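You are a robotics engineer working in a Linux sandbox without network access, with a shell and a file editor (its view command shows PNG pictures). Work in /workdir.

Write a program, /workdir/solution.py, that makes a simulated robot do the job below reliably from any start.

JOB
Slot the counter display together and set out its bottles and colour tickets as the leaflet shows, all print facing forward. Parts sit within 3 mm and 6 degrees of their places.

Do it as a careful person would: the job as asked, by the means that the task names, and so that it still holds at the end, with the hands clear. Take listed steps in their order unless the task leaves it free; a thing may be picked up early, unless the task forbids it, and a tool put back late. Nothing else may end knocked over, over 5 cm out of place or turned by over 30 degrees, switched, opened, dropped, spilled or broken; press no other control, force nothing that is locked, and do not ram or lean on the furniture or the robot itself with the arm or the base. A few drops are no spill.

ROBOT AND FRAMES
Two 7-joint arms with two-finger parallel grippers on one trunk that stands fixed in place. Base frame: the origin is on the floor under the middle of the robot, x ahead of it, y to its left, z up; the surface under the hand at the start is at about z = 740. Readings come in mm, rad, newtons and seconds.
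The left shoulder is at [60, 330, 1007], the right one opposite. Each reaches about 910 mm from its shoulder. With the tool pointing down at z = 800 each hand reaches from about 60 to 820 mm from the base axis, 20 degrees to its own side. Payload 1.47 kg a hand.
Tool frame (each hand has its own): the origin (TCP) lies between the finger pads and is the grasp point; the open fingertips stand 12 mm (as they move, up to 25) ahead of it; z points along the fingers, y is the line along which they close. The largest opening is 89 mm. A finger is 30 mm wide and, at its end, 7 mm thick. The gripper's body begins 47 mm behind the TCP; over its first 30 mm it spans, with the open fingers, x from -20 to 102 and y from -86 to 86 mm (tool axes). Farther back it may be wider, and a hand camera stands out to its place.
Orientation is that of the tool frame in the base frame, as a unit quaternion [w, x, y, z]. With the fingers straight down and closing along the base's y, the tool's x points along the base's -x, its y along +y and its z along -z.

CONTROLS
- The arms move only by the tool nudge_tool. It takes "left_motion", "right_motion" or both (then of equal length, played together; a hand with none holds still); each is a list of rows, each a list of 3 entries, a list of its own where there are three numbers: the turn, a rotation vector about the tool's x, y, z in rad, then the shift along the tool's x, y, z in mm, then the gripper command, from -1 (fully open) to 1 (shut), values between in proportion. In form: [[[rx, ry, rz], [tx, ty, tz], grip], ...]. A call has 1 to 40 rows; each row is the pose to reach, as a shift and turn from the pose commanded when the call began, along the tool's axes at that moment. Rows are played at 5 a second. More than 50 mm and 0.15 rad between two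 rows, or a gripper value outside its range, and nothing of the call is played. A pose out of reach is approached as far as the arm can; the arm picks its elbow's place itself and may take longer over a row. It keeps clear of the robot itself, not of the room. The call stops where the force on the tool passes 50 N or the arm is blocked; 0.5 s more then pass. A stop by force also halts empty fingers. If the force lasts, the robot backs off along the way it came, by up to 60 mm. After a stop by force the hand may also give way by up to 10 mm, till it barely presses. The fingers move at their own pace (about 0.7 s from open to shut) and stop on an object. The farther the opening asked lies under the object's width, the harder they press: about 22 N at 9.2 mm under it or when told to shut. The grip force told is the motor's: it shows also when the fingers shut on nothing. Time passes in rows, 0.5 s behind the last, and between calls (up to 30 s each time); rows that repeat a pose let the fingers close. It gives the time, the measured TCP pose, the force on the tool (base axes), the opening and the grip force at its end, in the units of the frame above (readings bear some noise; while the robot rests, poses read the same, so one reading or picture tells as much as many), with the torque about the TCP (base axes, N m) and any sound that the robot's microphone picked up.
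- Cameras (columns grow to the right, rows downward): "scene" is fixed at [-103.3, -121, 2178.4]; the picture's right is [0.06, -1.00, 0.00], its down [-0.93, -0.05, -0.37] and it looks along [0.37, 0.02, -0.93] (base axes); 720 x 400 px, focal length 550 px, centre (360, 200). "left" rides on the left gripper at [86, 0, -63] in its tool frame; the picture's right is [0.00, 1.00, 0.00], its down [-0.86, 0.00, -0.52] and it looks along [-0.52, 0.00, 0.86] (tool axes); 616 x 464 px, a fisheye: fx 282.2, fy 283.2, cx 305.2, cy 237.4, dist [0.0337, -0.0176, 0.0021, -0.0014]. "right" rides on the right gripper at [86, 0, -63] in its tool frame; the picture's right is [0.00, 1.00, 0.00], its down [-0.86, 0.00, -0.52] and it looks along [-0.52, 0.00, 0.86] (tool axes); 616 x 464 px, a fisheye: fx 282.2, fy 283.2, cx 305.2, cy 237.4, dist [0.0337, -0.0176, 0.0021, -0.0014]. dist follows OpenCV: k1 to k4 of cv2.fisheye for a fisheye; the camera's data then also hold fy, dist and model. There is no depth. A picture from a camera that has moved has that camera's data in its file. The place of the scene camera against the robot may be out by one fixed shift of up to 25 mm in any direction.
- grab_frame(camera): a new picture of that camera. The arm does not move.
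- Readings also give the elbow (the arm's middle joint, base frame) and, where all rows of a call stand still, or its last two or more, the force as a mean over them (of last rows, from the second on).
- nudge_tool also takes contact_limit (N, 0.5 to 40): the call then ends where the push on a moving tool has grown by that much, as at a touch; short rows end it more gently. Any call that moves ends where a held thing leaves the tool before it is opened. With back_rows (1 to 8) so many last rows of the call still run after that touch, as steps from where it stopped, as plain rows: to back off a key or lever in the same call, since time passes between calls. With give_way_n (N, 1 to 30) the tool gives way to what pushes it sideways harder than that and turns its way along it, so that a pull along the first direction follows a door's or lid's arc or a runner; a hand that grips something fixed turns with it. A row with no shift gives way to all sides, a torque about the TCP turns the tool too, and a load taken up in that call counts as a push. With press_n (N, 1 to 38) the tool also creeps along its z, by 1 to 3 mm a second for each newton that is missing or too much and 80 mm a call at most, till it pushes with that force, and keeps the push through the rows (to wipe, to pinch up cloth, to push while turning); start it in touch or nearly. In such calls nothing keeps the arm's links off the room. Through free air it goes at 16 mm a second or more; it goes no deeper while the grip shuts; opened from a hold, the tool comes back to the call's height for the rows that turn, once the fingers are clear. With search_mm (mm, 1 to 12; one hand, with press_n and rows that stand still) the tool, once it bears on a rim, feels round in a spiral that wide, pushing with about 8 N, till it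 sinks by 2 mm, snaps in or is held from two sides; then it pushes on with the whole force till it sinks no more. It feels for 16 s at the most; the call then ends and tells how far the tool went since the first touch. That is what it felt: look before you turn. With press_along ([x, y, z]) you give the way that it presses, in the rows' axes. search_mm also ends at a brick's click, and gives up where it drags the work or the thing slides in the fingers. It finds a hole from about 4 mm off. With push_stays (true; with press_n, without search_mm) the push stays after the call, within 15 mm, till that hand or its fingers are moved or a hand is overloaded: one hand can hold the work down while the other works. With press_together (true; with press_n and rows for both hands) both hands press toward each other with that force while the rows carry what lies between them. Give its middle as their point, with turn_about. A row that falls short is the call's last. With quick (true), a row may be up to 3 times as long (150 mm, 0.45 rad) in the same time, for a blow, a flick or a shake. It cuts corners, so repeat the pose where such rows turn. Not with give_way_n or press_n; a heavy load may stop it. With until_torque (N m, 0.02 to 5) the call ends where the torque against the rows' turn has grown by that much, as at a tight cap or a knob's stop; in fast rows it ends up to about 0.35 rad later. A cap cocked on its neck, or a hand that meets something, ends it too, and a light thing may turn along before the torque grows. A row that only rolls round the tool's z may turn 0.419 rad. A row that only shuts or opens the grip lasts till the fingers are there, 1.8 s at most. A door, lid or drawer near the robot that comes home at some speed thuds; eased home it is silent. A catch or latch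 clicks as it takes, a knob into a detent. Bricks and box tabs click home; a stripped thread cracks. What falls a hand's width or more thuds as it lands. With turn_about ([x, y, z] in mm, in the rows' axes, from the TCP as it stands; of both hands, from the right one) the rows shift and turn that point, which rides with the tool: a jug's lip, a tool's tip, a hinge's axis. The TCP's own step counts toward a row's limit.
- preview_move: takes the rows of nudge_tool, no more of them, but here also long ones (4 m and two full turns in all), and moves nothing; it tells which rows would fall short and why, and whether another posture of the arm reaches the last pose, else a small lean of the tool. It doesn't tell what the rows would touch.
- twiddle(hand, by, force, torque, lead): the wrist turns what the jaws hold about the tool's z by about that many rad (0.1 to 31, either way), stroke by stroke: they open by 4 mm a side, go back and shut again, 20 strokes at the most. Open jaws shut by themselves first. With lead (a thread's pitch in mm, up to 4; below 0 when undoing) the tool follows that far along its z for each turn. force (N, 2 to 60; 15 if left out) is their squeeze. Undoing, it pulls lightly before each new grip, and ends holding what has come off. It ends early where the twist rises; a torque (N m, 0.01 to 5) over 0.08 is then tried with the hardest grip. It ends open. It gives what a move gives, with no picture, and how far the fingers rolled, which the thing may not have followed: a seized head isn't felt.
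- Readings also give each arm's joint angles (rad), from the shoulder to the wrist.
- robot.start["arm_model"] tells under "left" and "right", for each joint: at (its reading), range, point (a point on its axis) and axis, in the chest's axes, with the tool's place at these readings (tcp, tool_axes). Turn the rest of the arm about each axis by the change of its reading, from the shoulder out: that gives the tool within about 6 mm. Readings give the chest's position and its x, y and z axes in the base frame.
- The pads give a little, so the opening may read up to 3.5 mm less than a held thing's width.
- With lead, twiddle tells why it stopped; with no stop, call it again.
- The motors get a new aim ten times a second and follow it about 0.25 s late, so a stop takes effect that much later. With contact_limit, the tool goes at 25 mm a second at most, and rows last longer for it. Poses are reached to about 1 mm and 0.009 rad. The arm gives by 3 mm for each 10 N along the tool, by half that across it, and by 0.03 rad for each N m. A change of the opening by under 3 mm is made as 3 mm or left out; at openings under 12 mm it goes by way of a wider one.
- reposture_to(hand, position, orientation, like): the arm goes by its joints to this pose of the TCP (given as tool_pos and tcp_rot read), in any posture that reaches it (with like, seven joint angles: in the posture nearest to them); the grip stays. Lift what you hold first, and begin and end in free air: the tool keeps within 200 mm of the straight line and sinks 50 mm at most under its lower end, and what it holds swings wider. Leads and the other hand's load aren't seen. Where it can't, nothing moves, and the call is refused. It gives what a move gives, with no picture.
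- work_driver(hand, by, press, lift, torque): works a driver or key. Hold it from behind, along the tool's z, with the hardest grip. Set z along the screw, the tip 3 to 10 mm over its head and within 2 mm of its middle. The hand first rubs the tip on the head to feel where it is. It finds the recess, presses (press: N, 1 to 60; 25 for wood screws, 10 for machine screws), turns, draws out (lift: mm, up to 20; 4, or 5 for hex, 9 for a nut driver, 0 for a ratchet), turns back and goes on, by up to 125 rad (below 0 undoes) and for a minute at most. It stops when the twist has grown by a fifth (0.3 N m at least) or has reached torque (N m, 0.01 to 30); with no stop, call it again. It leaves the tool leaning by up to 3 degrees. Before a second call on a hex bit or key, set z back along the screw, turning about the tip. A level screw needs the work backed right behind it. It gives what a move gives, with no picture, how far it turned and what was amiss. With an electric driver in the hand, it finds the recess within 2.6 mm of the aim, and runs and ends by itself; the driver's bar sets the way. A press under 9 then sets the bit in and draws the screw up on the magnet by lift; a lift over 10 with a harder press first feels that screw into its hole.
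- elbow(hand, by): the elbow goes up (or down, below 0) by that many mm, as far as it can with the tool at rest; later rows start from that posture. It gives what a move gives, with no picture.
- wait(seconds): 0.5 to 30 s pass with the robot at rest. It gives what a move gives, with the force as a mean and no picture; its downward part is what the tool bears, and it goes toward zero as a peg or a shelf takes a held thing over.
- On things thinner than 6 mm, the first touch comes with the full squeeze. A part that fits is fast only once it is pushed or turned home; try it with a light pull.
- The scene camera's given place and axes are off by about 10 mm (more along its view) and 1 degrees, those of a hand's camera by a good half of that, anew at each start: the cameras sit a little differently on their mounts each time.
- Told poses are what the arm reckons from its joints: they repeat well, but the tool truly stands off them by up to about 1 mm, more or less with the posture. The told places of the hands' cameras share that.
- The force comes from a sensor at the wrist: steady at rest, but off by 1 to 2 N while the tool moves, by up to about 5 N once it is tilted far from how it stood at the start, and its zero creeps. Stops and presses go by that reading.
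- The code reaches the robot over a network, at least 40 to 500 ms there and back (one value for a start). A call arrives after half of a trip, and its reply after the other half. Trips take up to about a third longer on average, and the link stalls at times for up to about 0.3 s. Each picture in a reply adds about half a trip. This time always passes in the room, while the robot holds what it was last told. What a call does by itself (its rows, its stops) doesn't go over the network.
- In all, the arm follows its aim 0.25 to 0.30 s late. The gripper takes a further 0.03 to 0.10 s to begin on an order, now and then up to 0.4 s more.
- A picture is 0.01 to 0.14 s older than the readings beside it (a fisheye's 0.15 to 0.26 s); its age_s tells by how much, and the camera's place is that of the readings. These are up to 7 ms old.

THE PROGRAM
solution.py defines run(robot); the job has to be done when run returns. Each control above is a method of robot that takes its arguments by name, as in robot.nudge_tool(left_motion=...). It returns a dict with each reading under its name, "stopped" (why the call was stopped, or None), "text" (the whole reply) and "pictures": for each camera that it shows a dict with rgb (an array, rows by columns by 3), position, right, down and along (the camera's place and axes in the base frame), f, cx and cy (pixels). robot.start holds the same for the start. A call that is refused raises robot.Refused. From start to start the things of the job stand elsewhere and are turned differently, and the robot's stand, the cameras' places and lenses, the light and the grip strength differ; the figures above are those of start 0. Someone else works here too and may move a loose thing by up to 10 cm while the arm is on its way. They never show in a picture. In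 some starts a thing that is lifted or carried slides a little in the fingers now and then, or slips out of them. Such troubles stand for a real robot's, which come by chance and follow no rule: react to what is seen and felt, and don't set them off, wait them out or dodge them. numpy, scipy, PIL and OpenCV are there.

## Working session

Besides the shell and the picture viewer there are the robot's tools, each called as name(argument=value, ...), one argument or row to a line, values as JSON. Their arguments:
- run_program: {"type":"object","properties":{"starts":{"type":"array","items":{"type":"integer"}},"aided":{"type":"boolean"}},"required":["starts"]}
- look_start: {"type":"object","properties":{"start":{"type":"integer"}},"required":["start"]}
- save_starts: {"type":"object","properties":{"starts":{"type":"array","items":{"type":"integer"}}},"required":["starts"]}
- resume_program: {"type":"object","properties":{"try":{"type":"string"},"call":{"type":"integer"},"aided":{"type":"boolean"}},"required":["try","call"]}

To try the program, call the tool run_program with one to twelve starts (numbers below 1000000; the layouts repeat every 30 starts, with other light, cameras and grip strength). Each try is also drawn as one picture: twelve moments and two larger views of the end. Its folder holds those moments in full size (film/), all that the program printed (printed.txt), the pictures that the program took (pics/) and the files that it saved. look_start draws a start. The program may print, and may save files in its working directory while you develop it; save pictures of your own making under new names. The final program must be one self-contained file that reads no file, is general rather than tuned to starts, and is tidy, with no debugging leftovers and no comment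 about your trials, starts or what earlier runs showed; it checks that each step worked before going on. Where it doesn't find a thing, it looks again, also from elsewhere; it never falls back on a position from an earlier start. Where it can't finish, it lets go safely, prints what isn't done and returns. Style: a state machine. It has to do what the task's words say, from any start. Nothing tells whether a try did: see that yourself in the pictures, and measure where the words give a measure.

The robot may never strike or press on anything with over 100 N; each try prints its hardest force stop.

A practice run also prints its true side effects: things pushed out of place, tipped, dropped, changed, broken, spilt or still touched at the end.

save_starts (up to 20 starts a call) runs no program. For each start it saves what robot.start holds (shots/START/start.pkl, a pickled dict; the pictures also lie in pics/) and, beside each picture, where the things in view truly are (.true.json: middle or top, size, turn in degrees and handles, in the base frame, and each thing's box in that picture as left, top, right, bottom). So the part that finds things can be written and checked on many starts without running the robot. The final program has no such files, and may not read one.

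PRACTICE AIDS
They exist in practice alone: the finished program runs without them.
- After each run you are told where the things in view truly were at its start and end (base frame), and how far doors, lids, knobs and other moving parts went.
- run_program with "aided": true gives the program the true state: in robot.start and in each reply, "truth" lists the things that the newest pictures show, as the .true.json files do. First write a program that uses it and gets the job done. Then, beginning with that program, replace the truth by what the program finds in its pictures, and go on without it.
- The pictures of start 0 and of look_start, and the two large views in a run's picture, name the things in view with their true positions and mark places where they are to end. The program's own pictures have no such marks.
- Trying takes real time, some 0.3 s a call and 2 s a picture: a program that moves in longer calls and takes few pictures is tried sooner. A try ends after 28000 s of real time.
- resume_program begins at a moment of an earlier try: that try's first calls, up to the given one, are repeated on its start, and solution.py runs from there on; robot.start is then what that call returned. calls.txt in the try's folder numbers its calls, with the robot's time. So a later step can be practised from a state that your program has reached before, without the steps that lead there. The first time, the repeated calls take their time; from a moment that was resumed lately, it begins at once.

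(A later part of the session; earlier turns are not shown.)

```bash
cd /workdir && cat src/c_arm.py
```

```text
# ---------------------------------------------------------------- the arms

class Trouble(Exception):
    """A step did not work as planned."""


DOWN = frame(axes=np.diag([-1., 1, -1]))
CAMERA_PLACE = np.array([86., 0, -63])
UPPER_ARM, FOREARM, STRETCH_LIMIT, ELBOW_PLAY = 297.7, 351.2, 645., 55.
TRAVEL_GAP, TRAVEL_STEP, SAG = 12., 32., 24.
PALM = blocks((-22, 35, -54, 54, -80, -46), (-37, 37, -50, 50, -150, -80), (-58, -33, -25, 25, -118, -80),
              (73, 112, -14, 14, -97, -62), (35, 112, -12, 12, -160, -90), (-46, 46, -56, 46, -305, -150))


def attitude(yaw, lean=0.):
    """The tool pointing down, leaning about its closing axis (above 0 lifts the camera) and turned."""
    return turn('z', yaw) @ turn('y', lean) @ DOWN


def tip_length(opening):
    return np.sqrt(55 ** 2 - (opening / 2 - 9) ** 2) - 29.9


def hand_boxes(opening):
    """The hand in the tool's frame; the first four boxes are the fingers' ends."""
    half, tip = opening / 2, tip_length(opening)
    swing = np.arcsin((half - 9) / 55) + np.radians(28)
    wide, high = 36.5 + 51 * np.sin(swing), 51 * np.cos(swing) - 91
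    parts = [(15, half, half + 7, tip - 12, tip), (16, half, half + 12.5, tip - 38, tip - 12),
             (10, half + 2, half + 22, tip - 52, tip - 38), (16, half + 4, half + 33, -76, tip - 52),
             (8, 20, (half + 33 + wide) / 2, -80, (tip - 54 + high + 9) / 2), (8, 20, wide, -95, high + 8)]
    return joined(blocks(*[(-x, x, s * a, s * b, c, d) for x, a, b, c, d in parts for s in (-1, 1)]), PALM)


def line(start, end, step, spin=None):
    """Evenly spaced poses after start up to end; spin is the turn about the vertical on the way."""
    spin = wrapped(heading(end) - heading(start)) if spin is None else spin
    first, last = ((turn('z', -heading(pose)) @ pose)[:3, :3] for pose in (start, end))
    tilt, way = Rotation.from_matrix(first.T @ last).as_rotvec(), end[:3, 3] - start[:3, 3]
    count = int(max(np.linalg.norm(way) / step, (abs(np.radians(spin)) + np.linalg.norm(tilt)) / .11)) + 1
    return [frame(start[:3, 3] + way * s) @ turn('z', heading(start) + spin * s) @ frame(axes=first) @ screw(np.r_[0, 0, 0, tilt * s])
            for s in np.arange(1, count + 1) / count]


class Link:
    """The robot's controls, with the newest readings kept."""

    def __init__(self, robot):
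        self.robot, self.reading = robot, robot.start

    def call(self, control, **arguments):
        try:
            reply = getattr(self.robot, control)(**arguments)
        except self.robot.Refused as refusal:
            raise Trouble(f'{control} was refused: {refusal}')
        if 'left_tool_pos' in reply:
            self.reading = reply
        DEV.call(control, arguments, reply)  #DEV
        return reply


class Arm:
    """One arm: its readings, what it can reach, the room it takes up, and its moves."""

    def __init__(self, link, name):
        self.link, self.name, self.side = link, name, 1 if name == 'left' else -1
        self.model = {key: np.array(value) for key, value in link.robot.start['arm_model'][name].items()}
        self.chest = frame(link.reading['chest position'])
        self.shoulder = carried(self.chest, self.model['point'][0])
        self.camera = Camera(link.robot.start['pictures'][name])
        self.rest = frame(self.shoulder + [265, 0, 110]) @ attitude(180)
        self.asked_opening, self.asked_axes = 89., self.pose[:3, :3]
        self.load, self.grip, self.width, self.sag, self.snags = None, None, 0., 0., []

    def read(self, key):
        return self.link.reading[f'{self.name}_{key}']

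    @property
    def pose(self):
        w, x, y, z = self.read('tcp_rot')
        return frame(self.read('tool_pos'), Rotation.from_quat([x, y, z, w]).as_matrix())

    @property
    def aim(self):
        """Where the tool is, turned as it was last asked to be."""
        return frame(self.read('tool_pos'), self.asked_axes)

    @property
    def angles(self):
        return np.array(self.read('joint angles'))

    def joints(self, pose):
        """The arm with its elbow on top: the tool's root, the wrist, the elbow, and the forearm's two axes."""
        tool = pose[..., :3, 2]
        cuff = pose[..., :3, 3] - 247 * tool
        forearm = unit(cuff - self.shoulder) + [0, 0, .3]
        for _ in range(5):
            wrist = cuff - 76 * square_to(tool, forearm)
            along = unit(wrist - self.shoulder)
            span, up = dot(wrist - self.shoulder, along), square_to(along, np.array([0, 0, 1]))
            ahead = (span ** 2 + UPPER_ARM ** 2 - FOREARM ** 2) / (2 * span)
            height = np.sqrt(np.maximum(UPPER_ARM ** 2 - ahead ** 2, 0))
            slope = np.arctan2(height, span - ahead) + .2225
            forearm = along * np.cos(slope) - up * np.sin(slope)
        return cuff, wrist, self.shoulder + along * ahead + up * height, forearm, -along * np.sin(slope) - up * np.cos(slope)

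    def posture(self, pose):
        """The arm's stretch, and the wrist's twist, bend and roll; the roll cannot pass 0 or 360 degrees."""
        cuff, wrist, _, forearm, under = self.joints(pose)
        x, y, z = (pose[..., :3, k] for k in range(3))
        twist, bend = (np.arccos(np.clip(cosine, -1, 1)) for cosine in (dot(square_to(forearm, z), under), dot(forearm, z)))
        roll = np.arctan2(dot(wrist - cuff, y), dot(wrist - cuff, x)) % (2 * np.pi)
        return np.linalg.norm(wrist - self.shoulder, axis=-1), *(np.degrees(angle[..., 0]) for angle in (twist, bend, roll))

    def off_limits(self, pose):
        """Whether the hand would be too near the trunk or over the shoulder, or where it has lately been stopped."""
        place = pose[..., :3, 3]
        cuff = place - 247 * pose[..., :3, 2]
        near = (place[..., 0] < 200) | (cuff[..., 0] < 130) | (np.linalg.norm((cuff - self.shoulder)[..., :2], axis=-1) < 140)
        return near | (np.linalg.norm(place[..., None, :] - np.reshape(self.snags, (-1, 3)), axis=-1) < 20).any(-1)

    def strain(self, pose):
        """How awkward a pose is; infinite where the arm cannot take it."""
        stretch, twist, bend, roll = self.posture(pose)
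        slack = 180 - abs(roll - 180)
        possible = (stretch > 160) & (stretch < STRETCH_LIMIT) & (twist < 85) & (bend > 10) & (slack > 14) & ~self.off_limits(pose)
        excesses = (stretch - 612) / 16, (260 - stretch) / 40, (twist - 45) / 20, (30 - bend) / 10, (40 - slack) / 14
        return np.where(possible, (np.maximum(excesses, 0) ** 2).sum(0), np.inf)[()]

    def effort(self, pose):
        """The strain, and more where the tool is turned far from pointing down or the wrist is folded back."""
        excesses = (pose[..., 2, 2] + .55) / .22, (abs(pose[..., 2, 1]) - .4) / .3, (self.posture(pose)[2] - 90) / 10
        return self.strain(pose) + (np.maximum(excesses, 0) ** 2).sum(0) + np.where(pose[..., 2, 2] > -.05, np.inf, 0)

    def bearing(self, point):
        return np.degrees(np.arctan2(point[1] - self.shoulder[1], point[0] - self.shoulder[0]))

    def eased(self, pose):
        """The pose, tilted toward the shoulder if that brings it into reach."""
        toward = self.bearing(pose[:3, 3])
        for degrees in (0, 2, 4, 7, 10, 14, 18):
            tilted = frame(pose[:3, 3]) @ turn('z', toward) @ turn('y', -degrees) @ turn('z', -toward) @ frame(axes=pose[:3, :3])
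            if self.posture(tilted)[0] < STRETCH_LIMIT - 3:
                return tilted
        return pose

    def links(self, tool, wrist, elbow, play=0.):
        """Boxes round the wrist, the forearm, the upper arm, and the elbow's housing, which stands out to the side."""
        cuff, out = tool[:3, 3] - 247 * tool[:3, 2], self.side * unit(np.cross(elbow - self.shoulder, wrist - self.shoulder))
        hinge, housing = self.side * unit(np.cross(tool[:3, 2], cuff - wrist)), elbow + out * (68 + play / 2)
        return joined(bar(cuff, wrist, hinge, 140, 92), bar(wrist + 24 * hinge, elbow + 24 * hinge, hinge, 156, 95),
                      bar(elbow, self.shoulder, out, 130 + 2 * play, 110), bar(housing, housing + .2 * (wrist - elbow), out, 136 + play, 96))

    def links_at(self, angles):
        tool, points, _ = self.chain(angles)
        return self.links(tool, points[4], points[3])

    def boxes(self, pose=None, opening=None):
        """The hand and arm as they stand, or as they would stand at a pose."""
        links = self.links_at(self.angles) if pose is None else self.links(pose, *self.joints(pose)[1:3], ELBOW_PLAY / 2)
        return joined(placed(self.pose if pose is None else pose, hand_boxes(self.read('opening') if opening is None else opening)), links)

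    def gap(self, pose, obstacles, opening=None, some=slice(None)):
        """The room that the arm, or some of its boxes, would have at a pose; a load may hang lower by its sag."""
        load = [placed(raised(pose, -sag) @ inverse(self.grip), self.load.shape.boxes) for sag in (0, self.sag)] if self.load else []
        return clearance(joined(self.boxes(pose, opening)[some], *load), obstacles)

    def go(self, goal, obstacles, opening=None):
        """Goes to the goal if there is a clear way, and tells whether there was."""
        legs = self.route(goal, obstacles, max(self.read('opening'), opening or 0))
        if legs:
            self.asked_opening = self.asked_opening if opening is None else opening
            self.follow(legs, obstacles)
        return bool(legs)

    def route(self, goal, obstacles, opening):
        """Legs of poses that lead to the goal clear of the obstacles, or None."""
        start = self.pose
        _, twist, bend, roll = self.posture(start)
        most_twist, least_bend, least_slack = max(92, twist + 3), min(8, bend - 2), min(12, 178 - abs(roll - 180))

        def gap(pose):
            return self.gap(pose, obstacles, opening)

        def leg(first, last, step=TRAVEL_STEP):
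            """The straight way between two poses; it may be as tight as they are only near them."""
            spin = wrapped(heading(last) - heading(first))
            spin += 360 * round((self.posture(last)[3] - self.posture(first)[3] - spin) / 360)
            poses = line(first, last, step, spin)
            stretch, twist, bend, roll = self.posture(np.array(poses))
            possible = (stretch > 155) & (stretch < STRETCH_LIMIT + 3) & (twist < most_twist) & (bend > least_bend)
            possible[1:] &= ~self.off_limits(np.array(poses))[1:]
            if not possible.all() or abs(roll - 180).max() > 180 - least_slack or abs(np.diff(roll)).max(initial=0) > 30:
                return None
            before, after = gap(first) - 2, gap(last) - 2
            clear = all(gap(pose) >= min(TRAVEL_GAP, before + k, after + len(poses) - k) for k, pose in enumerate(poses[:-1]))
            return poses if clear else None

        def exits(pose):
            """Chains of ever higher poses that lead away from a pose."""
            chains = [[pose]]
            for height in (30, 35, 40, 45, 50, 60):
                last = chains[-1][-1]
                higher = max((self.eased(shift(-back, 0, height) @ last) for back in (0, 12)), key=lambda pose: min(gap(pose), 16))
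                if gap(higher) < min(TRAVEL_GAP, gap(last) - 1) or not leg(last, higher):
                    break
                chains.append(chains[-1] + [higher])
            return chains

        def stitched(up, vias, down):
            stops = [up[-1], *vias, down[-1]]
            rise, fall = ([pose for a, b in zip(chain, chain[1:]) for pose in line(a, b, 20)] for chain in (up, down[::-1]))
            return [poses for poses in (rise, *map(leg, stops, stops[1:]), fall) if poses]

        if gap(goal) < 0:
            return None
        ups, downs = ([chain for chain in chains if gap(chain[-1]) >= TRAVEL_GAP] or chains[-1:] for chains in map(exits, (start, goal)))
        pairs = sorted(itertools.product(ups, downs), key=lambda pair: len(pair[0] + pair[1]) + abs(pair[0][-1][2, 3] - pair[1][-1][2, 3]) / 60)
        for up, down in pairs[:16] + pairs[16:][-1:]:
            if leg(up[-1], down[-1]):
                return stitched(up, [], down)
        chance, outward, inward = np.random.default_rng(0), *([(chain, []) for chain in chains[::-2]] for chains in (ups, downs))
        for count in range(120):
            place = chance.dirichlet((1, 1, 1)) @ np.array([start, goal, self.rest])[:, :3, 3] + chance.normal(0, 30 + count, 3)
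            via = frame((*place[:2], chance.uniform(930, 1200))) @ attitude(self.bearing(place) + chance.uniform(40, 320))
            if self.strain(via) < 3 and gap(via) >= TRAVEL_GAP:
                out = next(((up, vias + [via]) for up, vias in outward[:7] if leg((up + vias)[-1], via)), None)
                back = next(((down, [via] + vias) for down, vias in inward[:7] if leg(via, (vias + down[-1:])[0])), None)
                if out and back:
                    return stitched(out[0], out[1] + back[1][1:], back[0])
                outward, inward = outward + [out] * bool(out), inward + [back] * bool(back)
        return None

    def play(self, poses, **options):
        """Sends poses as rows. Returns why the arm stopped early, or None."""
        while poses:
            origin = self.pose
            if apart(origin, frame(axes=self.asked_axes))[1] < .7:
                origin[:3, :3] = self.asked_axes
            rows = [unscrew(inverse(origin) @ pose) for pose in poses[:40]]
            rows = list(itertools.takewhile(lambda row: np.linalg.norm(row[3:]) < 1.9, rows))
            command = float(np.clip(1 - 2 * self.asked_opening / 89, -1, 1))
            motion = [[row[3:].tolist(), row[:3].tolist(), command] for row in rows]
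            stopped = self.link.call('nudge_tool', **{f'{self.name}_motion': motion}, **options)['stopped']
            self.asked_axes = (self.pose if stopped else poses[len(rows) - 1])[:3, :3]
            if self.load:
                self.load.pose = self.pose @ inverse(self.grip)
                if not self.holds():
                    raise Trouble(f'the {self.load.name} left the fingers')
            if stopped:
                return stopped
            distance, angle = apart(self.pose, poses[len(rows) - 1])
            if distance > 10 or angle > 2.5:
                return 'it fell short'
            poses = poses[len(rows):]
        return None

    def shut_on(self, width):
        return max(1.5, width - 4.5) < self.read('opening') < width + 2.5

    def holds(self):
        return self.read('opening') > max(1.5, self.width - 6)

    def chain(self, angles):
        """The tool's pose, and a point and the axis of each joint, at some joint angles."""
        pose, points, axes = self.chest, [], []
        for point, axis, angle in zip(self.model['point'], self.model['axis'], angles - self.model['at']):
            points.append(carried(pose, point))
            axes.append(pose[:3, :3] @ axis)
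            pose = pose @ frame(point) @ screw(np.r_[0, 0, 0, axis * angle]) @ frame(-point)
        return pose @ frame(self.model['tcp'], self.model['tool_axes'].T), np.array(points), np.array(axes)

    def nearer(self, angles, goal, free=np.ones(7)):
        """The least change of the free joints that brings the tool to the goal, to first order."""
        pose, points, axes = self.chain(angles)
        miss = np.r_[(goal - pose)[:3, 3] / 300, unscrew(goal @ inverse(pose))[3:]]
        change = np.linalg.pinv(np.hstack([np.cross(axes, pose[:3, 3] - points) / 300, axes]) * free[:, None], .003).T @ miss
        return angles + change / max(1, abs(change).max() / .4)

    def swing(self, angles):
        """How far the elbow has left its place on top; at 1 it has used up its play."""
        pose, points, _ = self.chain(angles)
        return max(np.linalg.norm(self.joints(pose)[2] - points[3]) / ELBOW_PLAY, abs(angles[2]))

    def playable(self, poses, obstacles):
        """How many of the poses the arm can pass before its elbow swings out too far, or toward an obstacle."""
        angles = self.angles
        most, least = max(.85, self.swing(angles) + .2), min(15, clearance(self.links_at(angles)[1:], obstacles) - 1)
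        for count, pose in enumerate(poses):
            angles = self.nearer(self.nearer(angles, pose), pose)
            if self.swing(angles) > most or clearance(self.links_at(angles)[1:], obstacles) < least:
                return count
        return len(poses)

    def raise_elbow(self, obstacles):
        """Brings the elbow back on top, with the tool kept still if it has little room."""
        if self.gap(self.pose, obstacles, some=slice(-3)) > 25:
            self.straighten(self.aim)
        else:
            self.link.call('elbow', hand=self.name, by=300)

    def follow(self, legs, obstacles):
        """Plays legs through free air, stopping to raise the elbow where it would swing out."""
        for poses in legs:
            while poses:
                count = self.playable(poses, obstacles)
                if count < len(poses) and self.swing(self.angles) > (.5 if count else .2):
                    self.raise_elbow(obstacles)
                    count = self.playable(poses, obstacles)
                stopped = self.play(poses[:max(count, 1)])
                if stopped:
                    reached = np.argmin([apart(pose, self.pose)[0] for pose in poses])
                    self.snags.append(poses[min(reached + 1, len(poses) - 1)][:3, 3])
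                    raise Trouble(f'the {self.name} arm did not get through: {stopped}')
                poses = poses[max(count, 1):]
        if self.swing(self.angles) > .3 and abs(self.angles[6]) > 2.6:
            self.raise_elbow(obstacles)

    def feel(self, goal, force, step=2.):
        """Moves gently toward the goal. Returns whether something was met."""
        return self.play(line(self.pose, goal, step), contact_limit=force) is not None

    def settle(self, goal):
        """Goes to the goal with a fading wobble, which keeps the wrist's joints from sticking short of it."""
        wobble = [goal @ screw(np.r_[0, 0, 0, .6 * size, .6 * size, size]) for size in (.024, -.018, .013, -.009, .006, -.003, 0)]
        if self.play(line(self.pose, goal, 10) + wobble):
            raise Trouble(f'the {self.name} hand met something')

    def set_fingers(self, opening, pose=None):
        self.asked_opening = opening
        self.play([self.aim if pose is None else pose] * 4)

    def straighten(self, pose):
        """Goes to a pose in free air by the joints, so that the elbow ends up on top."""
        _, _, bend, roll = self.posture(pose)
        like = np.radians([-self.side * self.bearing(self.joints(pose)[1]), -15, 0, 115, 0, bend, self.side * (roll - 180)])
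        for _ in range(14):
            like = self.nearer(like, pose, np.arange(7) != 2)
        x, y, z, w = Rotation.from_matrix(pose[:3, :3]).as_quat().tolist()
        try:
            self.link.call('reposture_to', hand=self.name, position=pose[:3, 3].tolist(), orientation=[w, x, y, z], like=like.tolist())
        except Trouble:
            self.link.call('elbow', hand=self.name, by=300)
        self.asked_axes = self.pose[:3, :3]
```

```bash
cd /workdir && sed -n 1,500p src/e_job.py
```

```text
# ---------------------------------------------------------------- the job

# How far off a thing may be before it is fitted: shifts and turns in its own frame.
FIXED = np.array([.01, .01, .01, 1e-5, 1e-5, 1e-5])
FIRM = np.array([.8, .8, .8, .01, .01, .01])
LOOSE = np.array([4, 4, 4, .04, .04, .04])
RESTING = {'panel': (4, 1.5, .7, .04, .004, .01), 'strip': (1, 4, .7, .003, .04, .006),
           'tier': (5, 5, 1, .01, .005, .04), 'bottle': (5, 5, 1, .006, .006, .001),
           'ticket': (.6, 4, .6, .01, .06, .03), 'lying': (1, 5, 5, .1, .02, .001)}
SEATED = {'panel': (.5, .4, .4, .025, .002, .005), 'tier': (.6, 1.5, .6, .003, .01, .004)}
HOLDER_STAGES = {'panel': [(10, 'y')], 'strip': [(10, 'x')], 'ticket': [(10, 'x')]}
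SLIDING = np.array([3, .5, 4, .006, .05, .005])
MOST_TROUBLES, SEAT_PLAY, PLAIN, SURE = 60, 3.3, .68, .78
# A picture or a plan that gives no usable numbers is dealt with like any other trouble.
SETBACKS = Trouble, ValueError, IndexError


def probes(ways):
    """Offsets (x, y) to try when a thing does not go in."""
    steps = [(0, 0)]
    for size in (1, 2, 3.2) if ways == 'x' else (.7, 1.4, 2.1):
        steps += [(s * size, 0) for s in (1, -1) if 'x' in ways] + [(0, s * size) for s in (1, -1) if 'y' in ways]
        steps += [(s * size * .8, t * size * .8) for s in (1, -1) for t in (1, -1) if ways == 'xy' and size < 1]
    return np.array(steps)


class Job:
    """The state machine: each state is a method that returns the next state."""

    def __init__(self, robot):
        self.link = Link(robot)
        self.left, self.right = self.arms = Arm(self.link, 'left'), Arm(self.link, 'right')
        self.base, self.room = Thing('base', 'base', base_shape(), 'white'), None
        self.things, self.places = [], []
        self.wanted, self.place, self.grasp, self.origin, self.target = None, None, None, None, None
        self.troubles, self.fumbles, self.reviews, self.idle_torque = 0, 0, 0, 0.
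        panels = [self.add(1, Thing(f'{name} side panel', 'panel', panel_shape(), 'teal'), (PANEL_X, y, -12), [(12, 'xy')])
                  for name, y in (('left', SIDE), ('right', -SIDE))]
        for step, name, height, colour, x, top, notch, line_of_print in (
                (2, 'middle rail', 32, 'green', -20.5, 46, 30, None), (2, 'rear rail', 32, 'green', 39.5, 82, 66, None),
                (2, 'front sign', 44, 'pink', -70, 46, 30, (30, 80, 4.5)), (3, 'header sign', 160, 'pink', 66.5, 142, 111.8, (141, 80, 7))):
            self.add(step, Thing(name, 'strip', strip_shape(height, colour), colour, lettering=line_of_print), (PANEL_X + x, 0, notch - 28),
                     [(top - notch + 16, 'y'), (top - notch, 'x')], panels, (x, 0, top))
        self.sign, self.header = self.things[-2:]
        tiers = {colour: self.add(step, Thing(f'{colour} tier', 'tier', tier_shape(colour), colour), (PANEL_X + x, 0, top - 12),
                                  [(18, 'xy')], panels, (x, 0, top + 18))
                 for step, colour, x, top in ((4, 'cream', -37.5, 46), (5, 'gold', 22.5, 82))}
        for step, size, radius, height, tier, x, top in ((6, 'tall', 18.5, 127, 'gold', 22.5, 82), (7, 'small', 16, 104, 'cream', -37.5, 46)):
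            for colour, y in zip(ORDER, COLUMNS):
                self.add(step, Thing(f'{size} {colour} bottle', 'bottle', bottle_shape(radius, height, colour), colour, 2 * radius),
                         (PANEL_X + x, y, top - POCKET_DEPTH), [(POCKET_DEPTH, 'xy')], [tiers[tier]])
        for colour, y in zip(ORDER, COLUMNS):
            self.add(8, Thing(f'{colour} ticket', 'ticket', ticket_shape(colour), colour, lettering=(22, 11, 3)),
                     (TICKET_X, y, -TICKET_DEPTH), [(TICKET_DEPTH, 'x')])

    def add(self, step, thing, seat, *more):
        self.things.append(thing)
        self.places.append(Place(thing, shift(*seat), *more, step=step))
        return thing

    def run(self, state):
        while state:
            DEV.state(self, state)  #DEV
            try:
                state = state()
            except SETBACKS as trouble:
                DEV.note('TROUBLE', trouble if isinstance(trouble, Trouble) else 'CRASH ' + __import__('traceback').format_exc())  #DEV
                print(f'trouble: {trouble}')
                self.troubles += 1
                state = self.recover if self.troubles < MOST_TROUBLES else self.stop

    # ---- the room

    def other(self, arm):
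        return self.right if arm is self.left else self.left

    def place_of(self, thing):
        return self.places[self.things.index(thing)]

    def missing(self):
        """What has to be looked for; pale things come last, since glare makes others look like them."""
        things = [thing for thing in self.things if thing.pose is None and not thing.given_up]
        return sorted(things, key=lambda thing: thing.colour in ('white', 'cream'))

    def solids(self, *but):
        """The things of the kit that are known, and their holders."""
        things = [thing.boxes() for thing in [self.base, *self.things] if thing.pose is not None and thing not in but]
        return joined(*things, placed(self.room, HOLDERS))

    def obstacles(self, *but):
        """What a hand must keep clear of; where a missing thing may be counts as filled."""
        if self.room is None:
            return blocks((150, 1200, -900, 900, 700, 1010), (-900, 1200, -900, -520, 0, 1600))
        room, missing = [MAT, TABLE, WALL, LEAFLET, CLOTH], self.missing()
        if any(thing.kind in ('bottle', 'panel') or thing.last_pose is not None for thing in missing):
            room.append(blocks((-247, 450, -678, 680, TABLE_Z, 125)))
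        if self.header in missing:
            room.append(blocks((-40, 130, 140, 440, TABLE_Z, 145)))
        return joined(self.solids(*but, *[arm.load for arm in self.arms]), placed(self.room, joined(*room)))

    def body(self, arm):
        return joined(arm.boxes(), *([arm.load.boxes()] if arm.load else []))

    def surroundings(self, arm, margin=20):
        return joined(self.obstacles(), grown(self.body(self.other(arm)), margin))

    def planner(self, place):
        return Planner(self.arms, place, place.goal(self.base), self.obstacles(place.thing), self.room)

    def make_room(self, arm, poses):
        """Sends the other hand home if it is near one of the poses. Returns whether it is out of their way."""
        def gap():
            return min(clearance(arm.boxes(pose), self.other(arm).boxes(), 70) for pose in poses)

        if gap() < 70:
            self.go_home(self.other(arm))
        return gap() > 15

    def travel(self, arm, goal, opening=None):
        """Takes a hand to a pose, sending the other one home if it is in the way. Returns whether there was a way."""
        if arm.gap(goal, self.other(arm).boxes(), opening) > 20 and arm.go(goal, self.surroundings(arm), opening):
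            return True
        self.go_home(self.other(arm))
        return arm.gap(goal, self.other(arm).boxes(), opening) > 12 and arm.go(goal, self.surroundings(arm, 10), opening)

    def go_home(self, arm):
        """Takes an empty hand to its rest if there is a way, if need be after the other hand."""
        def went(arm):
            return not arm.load and (apart(arm.pose, arm.rest)[0] < 10 or arm.go(arm.rest, self.surroundings(arm, 5)))

        return went(arm) or not arm.load and went(self.other(arm)) and went(arm)

    # ---- looking

    def snap(self, *arms):
        self.link.call('wait', seconds=.5)
        robot = joined(*[arm.boxes() for arm in self.arms])
        views = [View(self.link.call('grab_frame', camera=arm.name)['pictures'][arm.name], arm.camera, robot) for arm in arms]
        DEV.views(views)  #DEV
        return views

    def look(self, arm, focus, azimuth, slope, distance, roll=None, screens=joined()):
        """A picture of the focus from about the wished direction, in a list that is empty if there is no way there."""
        obstacles, screens, tried = self.surroundings(arm), joined(screens, self.other(arm).boxes()[12:]), 0
        for pose in viewpoints(arm, focus, azimuth, slope, distance, roll)[:600]:
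            if not hidden(carried(pose, CAMERA_PLACE), np.array([focus]), screens)[0] and arm.gap(pose, obstacles) >= 22:
                if arm.go(pose, obstacles):
                    return self.snap(arm)
                tried += 1
                if tried > 5:
                    break
        return []

    def tour(self, arm, sights):
        """Pictures of points of the work place, each given with its direction and distance."""
        self.go_home(self.other(arm))
        return [view for point, *how in sights for view in self.look(arm, carried(self.room, point), *how)]

    def look_round(self, point, distance):
        """Pictures of a point from above and from several sides, by the hands that are near enough."""
        arms = sorted(self.arms, key=lambda arm: np.linalg.norm(arm.shoulder - point))
        arms, local = arms[:1 + (np.linalg.norm(arms[1].shoulder - point) < 900)], carried(inverse(self.room), point)
        sights = [[(0, 82), (45, 50), (-45, 50)], [(0, 55), (-50, 45)]]
        return [view for arm, ways in list(zip(arms, sights))[::-1]
                for view in self.tour(arm, [(local, arm.bearing(point) + arm.side * aside, slope, distance) for aside, slope in ways])]

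    def floored(self, points):
        """Points of the work place, each put on whatever is there to lie on."""
        points = points * [1, 1, 0] + [0, 0, TABLE_Z]
        for boxes, height in ((MAT, MAT_Z), (self.base.shape.boxes, 0)):
            points[inside(points * [1, 1, 0] + boxes[0, 0] * [0, 0, 1], grown(boxes, 12)), 2] = height
        return points

    def below(self, point):
        """The point of the table under a point."""
        return carried(self.room, carried(inverse(self.room), point) * [1, 1, 0] + TABLE_Z * UP)

    def ground(self, xs, ys):
        """Points of a grid over the work place, but not behind the leaflet."""
        points = self.floored(lattice(np.eye(4), xs, ys)[:, :3, 3])
        return points[(points[:, 0] < 200) | (points[:, 1] > -140)]

    def grounded(self, thing):
        """The thing's pose, set on the ground if it is nearly there."""
        middle = carried(inverse(self.room), thing.middle())
        above = middle[2] - self.floored(middle[None])[0, 2] - (thing.diameter / 2 if thing.lies() else thing.shape.middle[2])
        return raised(thing.pose, -above * (abs(above) < 10))

    def scattered(self, thing, views, step, attitudes):
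        """Poses all over the table in which the thing would show its colour."""
        points = self.ground(np.arange(-245, 300, step), np.arange(-670, 560, step))
        middle = carried(attitudes[0], thing.shape.middle)
        points = points[tinted(views, thing.colour, carried(self.room, points + [0, 0, middle[2]]))]
        poses = np.tile(np.array(attitudes)[:, None], (1, len(points), 1, 1))
        poses[..., :3, 3] += points
        return self.room @ poses.reshape(-1, 4, 4)

    def guesses(self, thing, views, fallen):
        """Yields sets of poses that the thing may have, with their coarseness; fallen adds the lying ones."""
        if thing.kind == 'bottle':
            yield self.scattered(thing, views, 4, [np.eye(4)]), 3.5
            if fallen:
                lying = shift(0, 0, thing.diameter / 2) @ turn('y', 90) @ shift(0, 0, -thing.shape.height / 2)
                yield self.scattered(thing, views, 6, [turn('z', yaw) @ lying for yaw in range(0, 180, 12)]), 5
        elif thing.kind == 'tier':
            yield self.scattered(thing, views, 7, [turn('z', yaw) for yaw in range(-90, 90, 4)]), 6
        else:
            holders, xs, ys, attitudes = {
                'panel': (PANEL_HOLDERS, around(30, 3), [0], [turn('x', lean) for lean in (-4, -2, 0, 2, 4)]),
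                'strip': (STRIP_HOLDERS, [0], around(36, 3), [turn('y', lean) for lean in (-5, -3, -1.5, 0, 1.5, 3, 5)]),
                'ticket': (TICKET_HOLDERS, [0], around(8, 2), [turn('y', lean) for lean in (-6, 0, 6)])}[thing.kind]
            taken = [other.pose[:3, 3] for other in self.things if other.pose is not None and other.kind == thing.kind]
            for holder in (self.room @ holder for holder in holders):
                if not any((abs(carried(inverse(holder), foot)) < (max(xs) + 8, max(ys) + 8, 8)).all() for foot in taken):
                    yield lattice(holder, xs, ys, attitudes), 2
        place = self.place_of(thing)
        if place.tries and all(taker.done for taker in place.takers):
            heights = [shift(0, 0, height) for height in range(0, round(place.depth) + 4, 2)]
            yield lattice(place.goal(self.base), [0], around(30 if place.entry else 0, 3), heights), 2

    def best_fit(self, thing, views, options, anchors=None):
        """Fits the thing from each option (seed, doubt, pivot), and leaves it at the best.

        The first option is favoured, and so is its attitude. Returns the share of the outline that was found.
        """
        results, start = [], {other: other.pose for other in anchors or {}}
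        for seed, doubt, pivot in options:
            for other, pose in {**start, thing: seed}.items():
                other.pose = pose
            doubts = {**(anchors or {}), thing: np.array(doubt)}
            hits, count = fit(views, doubts, self.solids, pivots={thing: pivot})[thing]
            twist = 90 - abs(90 - apart(thing.pose, options[0][0])[1])
            score = hits - .4 * count - (5 + .03 * count) * bool(results) - (twist / 3) ** 2
            if not results or share_of(hits, count) > results[0][1] + .04:
                results.append((score, share_of(hits, count), {other: other.pose for other in doubts}))
        _, share, poses = max(results, key=lambda result: result[0])
        for other, pose in poses.items():
            other.pose = pose
        return share

    def confirm(self, thing, views):
        """Measures again a thing that should be about where it was. Returns the share of its outline found."""
        if thing.astray:
            return self.best_fit(thing, views, [(thing.pose, 2 * FIRM, thing.pose)])
        doubt = np.array(RESTING['lying' if thing.lies() else thing.kind], float)
        if abs(carried(inverse(self.room), thing.pose[:3, 3])[2] - MAT_Z) > 10 and thing.kind != 'bottle':
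            doubt = np.maximum(doubt, FIRM)
        seeds = [thing.pose]
        if thing.kind in ('panel', 'strip'):
            leans = [thing.pose @ turn('x' if thing.kind == 'panel' else 'y', lean) for lean in around(8, .5)]
            seeds += likeliest(views, thing, np.array(leans), 2, self.solids(thing), 1)
        share = self.best_fit(thing, views, [(seed, doubt, seed) for seed in seeds])
        if thing.kind in ('tier', 'bottle'):
            seeds = [self.grounded(thing)]
            if thing.kind == 'tier' or thing.lies():
                length, middle = np.eye(3)[2 if thing.lies() else 1], frame(thing.middle())
                for spin in (0, 180) if thing.lies() else (0,):
                    slides = [middle @ turn('z', spin) @ inverse(middle) @ seeds[0] @ frame(length * step) for step in around(36, 2)]
                    seeds += likeliest(views, thing, np.array(slides), 2, self.solids(thing), 2)
            share = self.best_fit(thing, views, [(seed, doubt, seed) for seed in seeds])
        return share

    def orient(self, thing, views):
        """Of the poses in which a fallen thing looks much the same, gives it the one that its outline and print agree with."""
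        def agreement(pose):
            thing.pose = pose
            hits, count = fit(views, {thing: FIRM}, self.solids, (2.5, 2))[thing]
            return hits - .4 * count

        quarters = range(0, 360, 90) if thing.kind == 'ticket' else (0,)
        same, flipped = thing.turned(np.eye(4), turn('y', 180))
        thing.pose = flipped if thing.kind not in ('panel', 'ticket') and agreement(flipped) > agreement(same) + 2 else same
        if thing.lettering:
            poses = thing.turned(*[turn('z', face) @ turn('x', quarter) for face in (0, 180) for quarter in quarters])
            plain = [lettering(views, thing, pose, self.solids(thing)) for pose in poses]
            DEV.note('print', thing.name, [value and round(100 * value) for value in plain])  #DEV
            unseen = .05 if thing.kind == 'ticket' else .03
            thing.pose = poses[np.argmax([(unseen if value is None else value) + .005 * (k == 0) for k, value in enumerate(plain)])]

    def twins(self, thing, margin):
        """Boxes round the other things of a thing's colour."""
        return grown(joined(*[other.boxes() for other in [self.base, *self.things]
                              if other is not thing and other.pose is not None and other.colour == thing.colour]), margin)

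    def supports(self, thing):
        return joined(self.solids(thing), placed(self.room, joined(MAT, TABLE)))

    def fit_fallen(self, thing, views, poses):
        """Fits a thing of any attitude near the best of the poses, without the edges that may be those of its twins.

        Returns the share of its outline that was found, marked down if it would float.
        """
        results, screens = [(0, 0, None)], joined(self.solids(thing), self.twins(thing, 3.5))
        for thing.pose in homed(views, thing, poses, screens, 4) if len(poses) else ():
            self.orient(thing, views)
            hits, count = fit(views, {thing: LOOSE}, lambda thing: screens)[thing]
            hits *= 1 - .5 * ramp(clearance(thing.boxes(), self.supports(thing)), 5, 15)
            results.append((hits - .4 * count, share_of(hits, count), thing.pose))
        _, share, thing.pose = max(results, key=lambda result: result[0])
        return share

    def locate(self, thing, views, enough, span):
        """Searches the views for a thing whose place is not known; enough is the share of outline needed.

        With a span it may also be lying, and within that of its last place it may have fallen in any way.
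        """
        def note(share, astray):
            if share > 0 and all(np.linalg.norm(thing.middle() - mirage) > 8 for mirage in thing.mirages):
                found.append((share, thing.pose, astray))
            thing.pose = None

        found, others = [(0, None, False)], self.solids(thing)
        for poses, depth in self.guesses(thing, views, span > 0):
            seeds = likeliest(views, thing, poses, depth, others, 20 if depth > 2 else 1)
            for seed in [seed for seed in seeds if clearance(placed(seed, thing.shape.core), others) > -5][:4]:
                if max(result[0] for result in found) < SURE:
                    thing.pose = seed
                    note(self.confirm(thing, views), False)
            if max(result[0] for result in found) > PLAIN:
                break
        if span and thing.last_pose is not None and max(result[0] for result in found) < SURE:
            barred = joined(grown(others, 3), placed(self.room, joined(LEAFLET, *[CLOTH] * (thing.colour == 'teal'))))
            poses = tumbled(views, thing, self.below(thing.last_place()), span, self.supports(thing), self.twins(thing, 1.5), barred)
            note(self.fit_fallen(thing, views, poses) - .06, True)
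        share, pose, astray = max(found, key=lambda result: result[0])
        thing.pose, thing.astray = (pose, astray) if share > enough else (None, False)
        if share > enough:
            thing.vouched = thing.last_pose is not None and np.linalg.norm(thing.middle() - thing.last_place()) < 4
        DEV.found(self, thing, [round(f[0], 2) * (-1) ** f[2] for f in found[1:]]) if span or share > enough else 0  #DEV

    def locate_missing(self, views, enough, span=130):
        """Takes first what is plainly there, so that it cannot be mistaken for the rest."""
        for thing in self.missing():
            self.locate(thing, views, PLAIN if thing.last_pose is None else SURE, 0)
        for thing in self.missing():
            self.locate(thing, views, enough, span)

    def take_stock(self, views, enough, span):
        """Notes what has gone and what is there; a fallen thing counts as found only after a closer look."""
        sought = self.missing()
        DEV.dump(self, 'stock', views, sought)  #DEV
        self.locate_missing(views, enough, span)
        unfound = self.missing()
        self.recheck([thing for thing in self.things if thing not in sought], views)
        if self.missing() != unfound:
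            sought += [thing for thing in self.missing() if thing not in sought]
            self.locate_missing(views, enough, span)
        for thing in sought:
            if thing.astray:
                closer = views[-4:] + self.look_round(thing.middle(), 220)
                before = thing.pose  #DEV
                share = self.fit_fallen(thing, closer, np.array([thing.pose]))
                DEV.fitted(self, 'close', closer, [thing], share, before) if share else 0  #DEV
                thing.vouched = thing.astray = share > .62
                thing.pose = thing.pose if thing.astray else None

    def recheck(self, things, views):
        """Marks as missing the things that the views should show where they were last seen, and do not."""
        for thing in things:
            if thing.pose is not None and not thing.vouched:
                pose = thing.pose
                hits, count = fit(views, {thing: LOOSE / 2}, self.solids, (4, 2.5, 2))[thing]
                thing.pose = pose
                if count > 30 and hits < .25 * count:
                    DEV.note('NOTE gone', thing.name, round(hits), count)  #DEV
                    thing.lose()

    def anchors(self):
        """The base and the things that take the present one, set back into their seats: they tie the views to the display."""
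        for taker in self.place.takers:
            seat = self.place_of(taker).goal(self.base)
            off = inverse(seat) @ taker.pose
            taker.pose = seat @ (turn('x', np.degrees(off[2, 1])) if taker.kind == 'panel' else shift(0, off[1, 3], 0))
        return {self.base: FIXED, **{taker: np.array(SEATED[taker.kind]) for taker in self.place.takers}}

    def read_marks(self, views):
        """Gives each colour the column that the base marks with it."""
        marks = carried(self.base.pose, [[(MARK_X, y + along, 0) for along in around(12, 4)] for y in COLUMNS])
        seen = {colour: np.zeros(len(COLUMNS)) for colour in ORDER}
        for view, colour in itertools.product(views, ORDER):
            match = view.match(colour) * (view.rgb.mean(2) if colour == 'white' else 1)
            seen[colour] += (sample(match, view.project(marks)) * view.shows(view.project(marks))).mean(1)
        order = max(itertools.permutations(ORDER), key=lambda order: sum(seen[colour][k] for k, colour in enumerate(order)) + (order == ORDER))
        DEV.note('marks' if order == ORDER else 'NOTE marks', order, {colour: seen[colour].round(1) for colour in ORDER})  #DEV
        for place in self.places:
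            if place.thing.kind in ('bottle', 'ticket'):
                place.seat[1, 3] = COLUMNS[order.index(place.thing.colour)]

    # ---- states: getting ready

    def raise_arms(self):
        """Brings both hands to their rests, with the elbows on top."""
        for arm in self.arms:
            arm.asked_opening = 30
            self.link.call('elbow', hand=arm.name, by=300)
            arm.play(line(arm.pose, raised(arm.pose, max(0, arm.rest[2, 3] - arm.pose[2, 3])), 20))
        for arm in self.arms:
            arm.straighten(arm.rest)
        return self.find_base

    def spot_base(self, view, near, span, step):
        """The base's pose by one view alone, within span of a pose; None if it is not plainly seen."""
        poses = lattice(near, around(span, step), around(span, step), [turn('z', .55 * step * k) for k in range(-2, 3)])
        found = [(PLAIN, None)]
        for seed in likeliest([view], self.base, poses, .9 * step, joined(), 3):
            if step > 5:
                seed = self.spot_base(view, seed, 24, 4)
            if seed is not None:
                self.base.pose, doubts = seed, {self.base: np.array([15, 15, 6, .004, .004, .08])}
                found.append((share_of(*fit([view], doubts, lambda thing: joined(), (8, 5, 3, 2))[self.base]), self.base.pose))
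        DEV.note('base', step, [round(r[0], 2) for r in found[1:]]) if step > 5 else 0  #DEV
        return max(found, key=lambda result: result[0])[1]

    def find_base(self):
        """Looks for the base from one place after another."""
        self.room = None
        for arm in self.arms:
            arm.camera.mount = np.eye(4)
        sights = [(self.left, 580, 50), (self.right, 580, 50), (self.left, 480, 150), (self.right, 680, -100)]
        for arm, x, y in np.roll(sights, -self.troubles, 0):
            focus = np.array([x, y, 766.])
            for view in self.look(arm, focus, arm.bearing(focus), 62, 420):
                self.room = self.base.pose = self.spot_base(view, frame(focus), 250, 10)
            if self.room is not None:
                return self.survey
            self.go_home(arm)
        print('the base was not found')
        return self.stop

    def survey(self):
        """Calibrates both cameras on the base, at first without the ticket slots, which are much like the marks by them.

        Then it finds every part.
        """
        close, wide = [], []
        for arm, sights in ((self.left, [((-160, 0, 0), -20, 52, 260), ((-60, 290, 0), 0, 52, 320), ((0, 290, 0), -30, 78, 340)]),
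                            (self.right, [((-140, -60, 0), 30, 55, 280), ((20, -200, 50), 50, 45, 300),
                                          ((-90, -280, 20), 10, 80, 340), ((-40, -460, 0), -10, 68, 340)])):
            bearing = arm.bearing(self.room[:3, 3])
            close += self.tour(arm, [((0, 0, 0), bearing, slope, distance, 180 - arm.side * roll) for slope, distance, roll in
                                     ((72, 270, -90), (55, 260, -10), (80, 300, 70), (55, 250, 130))])
            wide += self.tour(arm, sights)
        spotted = [self.spot_base(view, self.room, 32, 4) for view in close]
        self.base.pose = screw(np.median([unscrew(pose) for pose in spotted + [self.room] if pose is not None], axis=0))
        doubts = {self.base: np.array([8, 8, 5, .002, .002, .02])}
        for self.base.shape, reaches in ((base_shape(columns=()), (14, 9, 6, 4, 3, 2)), (base_shape(), (2, 2))):
            share = share_of(*fit(close + wide, doubts, lambda thing: joined(), reaches, mounts=True)[self.base])
        if share < .75:
            raise Trouble('the cameras do not agree on the base')
        self.room = self.base.pose
        self.locate_missing(wide, .55)
        fit(close + wide, doubts, self.solids, (2, 2), mounts=True)
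        self.room = self.base.pose
        DEV.calibrated(self, share, close, wide)  #DEV
        self.read_marks(close)
        return self.choose

    def search(self):
        """Looks for what is missing: where it was last, and then from further places each time."""
        right = [((-90, -280, 20), 10, 78, 340), ((-60, -520, 0), -20, 75, 300), ((-40, -480, 0), -30, 50, 300)]
        left = [((-90, 280, 0), 0, 75, 340), ((40, 300, 0), -10, 58, 320), ((50, 290, 0), 180, 78, 300), ((-120, 40, 0), -30, 62, 300)]
        far = [((200, 250, 0), -10, 60, 300), ((180, 0, 0), -30, 62, 320), ((60, 480, 0), 20, 65, 320)]
        middle = [((-120, -60, 0), 30, 62, 300), ((150, -150, 0), 20, 65, 320), ((0, 0, 0), 40, 70, 320)]
        rounds, first, views = [(self.right, right), (self.right, middle), (self.left, left), (self.left, far)], self.missing()[0], []
        if first.kind in ('strip', 'tier'):
            rounds = rounds[2:] + rounds[1::-1]
        for arm in self.arms:
            self.rise(arm)
        for thing in self.missing():
            if thing.pose is None and thing.last_pose is not None:
                self.take_stock(self.look_round(self.below(thing.last_place()) + UP * thing.shape.half[2] / 2, 285 + thing.shape.half[2]), .55, 130)
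        for (arm, sights), enough in zip(rounds * 2, (.55, .5, .5, .5, .45, .42, .42)):
            if self.missing():
                views = views[-3:] * (enough < .5) + self.tour(arm, sights)
                self.take_stock(views, enough, 260)
        for thing in self.missing():
            print(f'the {thing.name} was not found')
            thing.given_up = True
        return self.choose

    # ---- states: one thing

    def choose(self):
        """Takes up the next step of the leaflet, or what has to come before it; what was given up is tried again a step later."""
        if self.missing():
            return self.search
        for place in self.places:
            if place.thing.pose is not None and place.tries and not place.thing.done:
                place.thing.done = place.is_filled(self.base)
        todo = [place for place in self.places if not place.thing.done and not place.thing.given_up
                and all(taker.done for taker in place.takers)]
        if not todo:
            return self.review
        for place in self.places:
            if place.thing.given_up and not place.revived and place.step < todo[0].step - 1:
                place.revive()
                return self.choose
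        strewn = [place.thing for place in self.places if place.thing.pose is not None and place.misfit(self.base)[0] > 20
```

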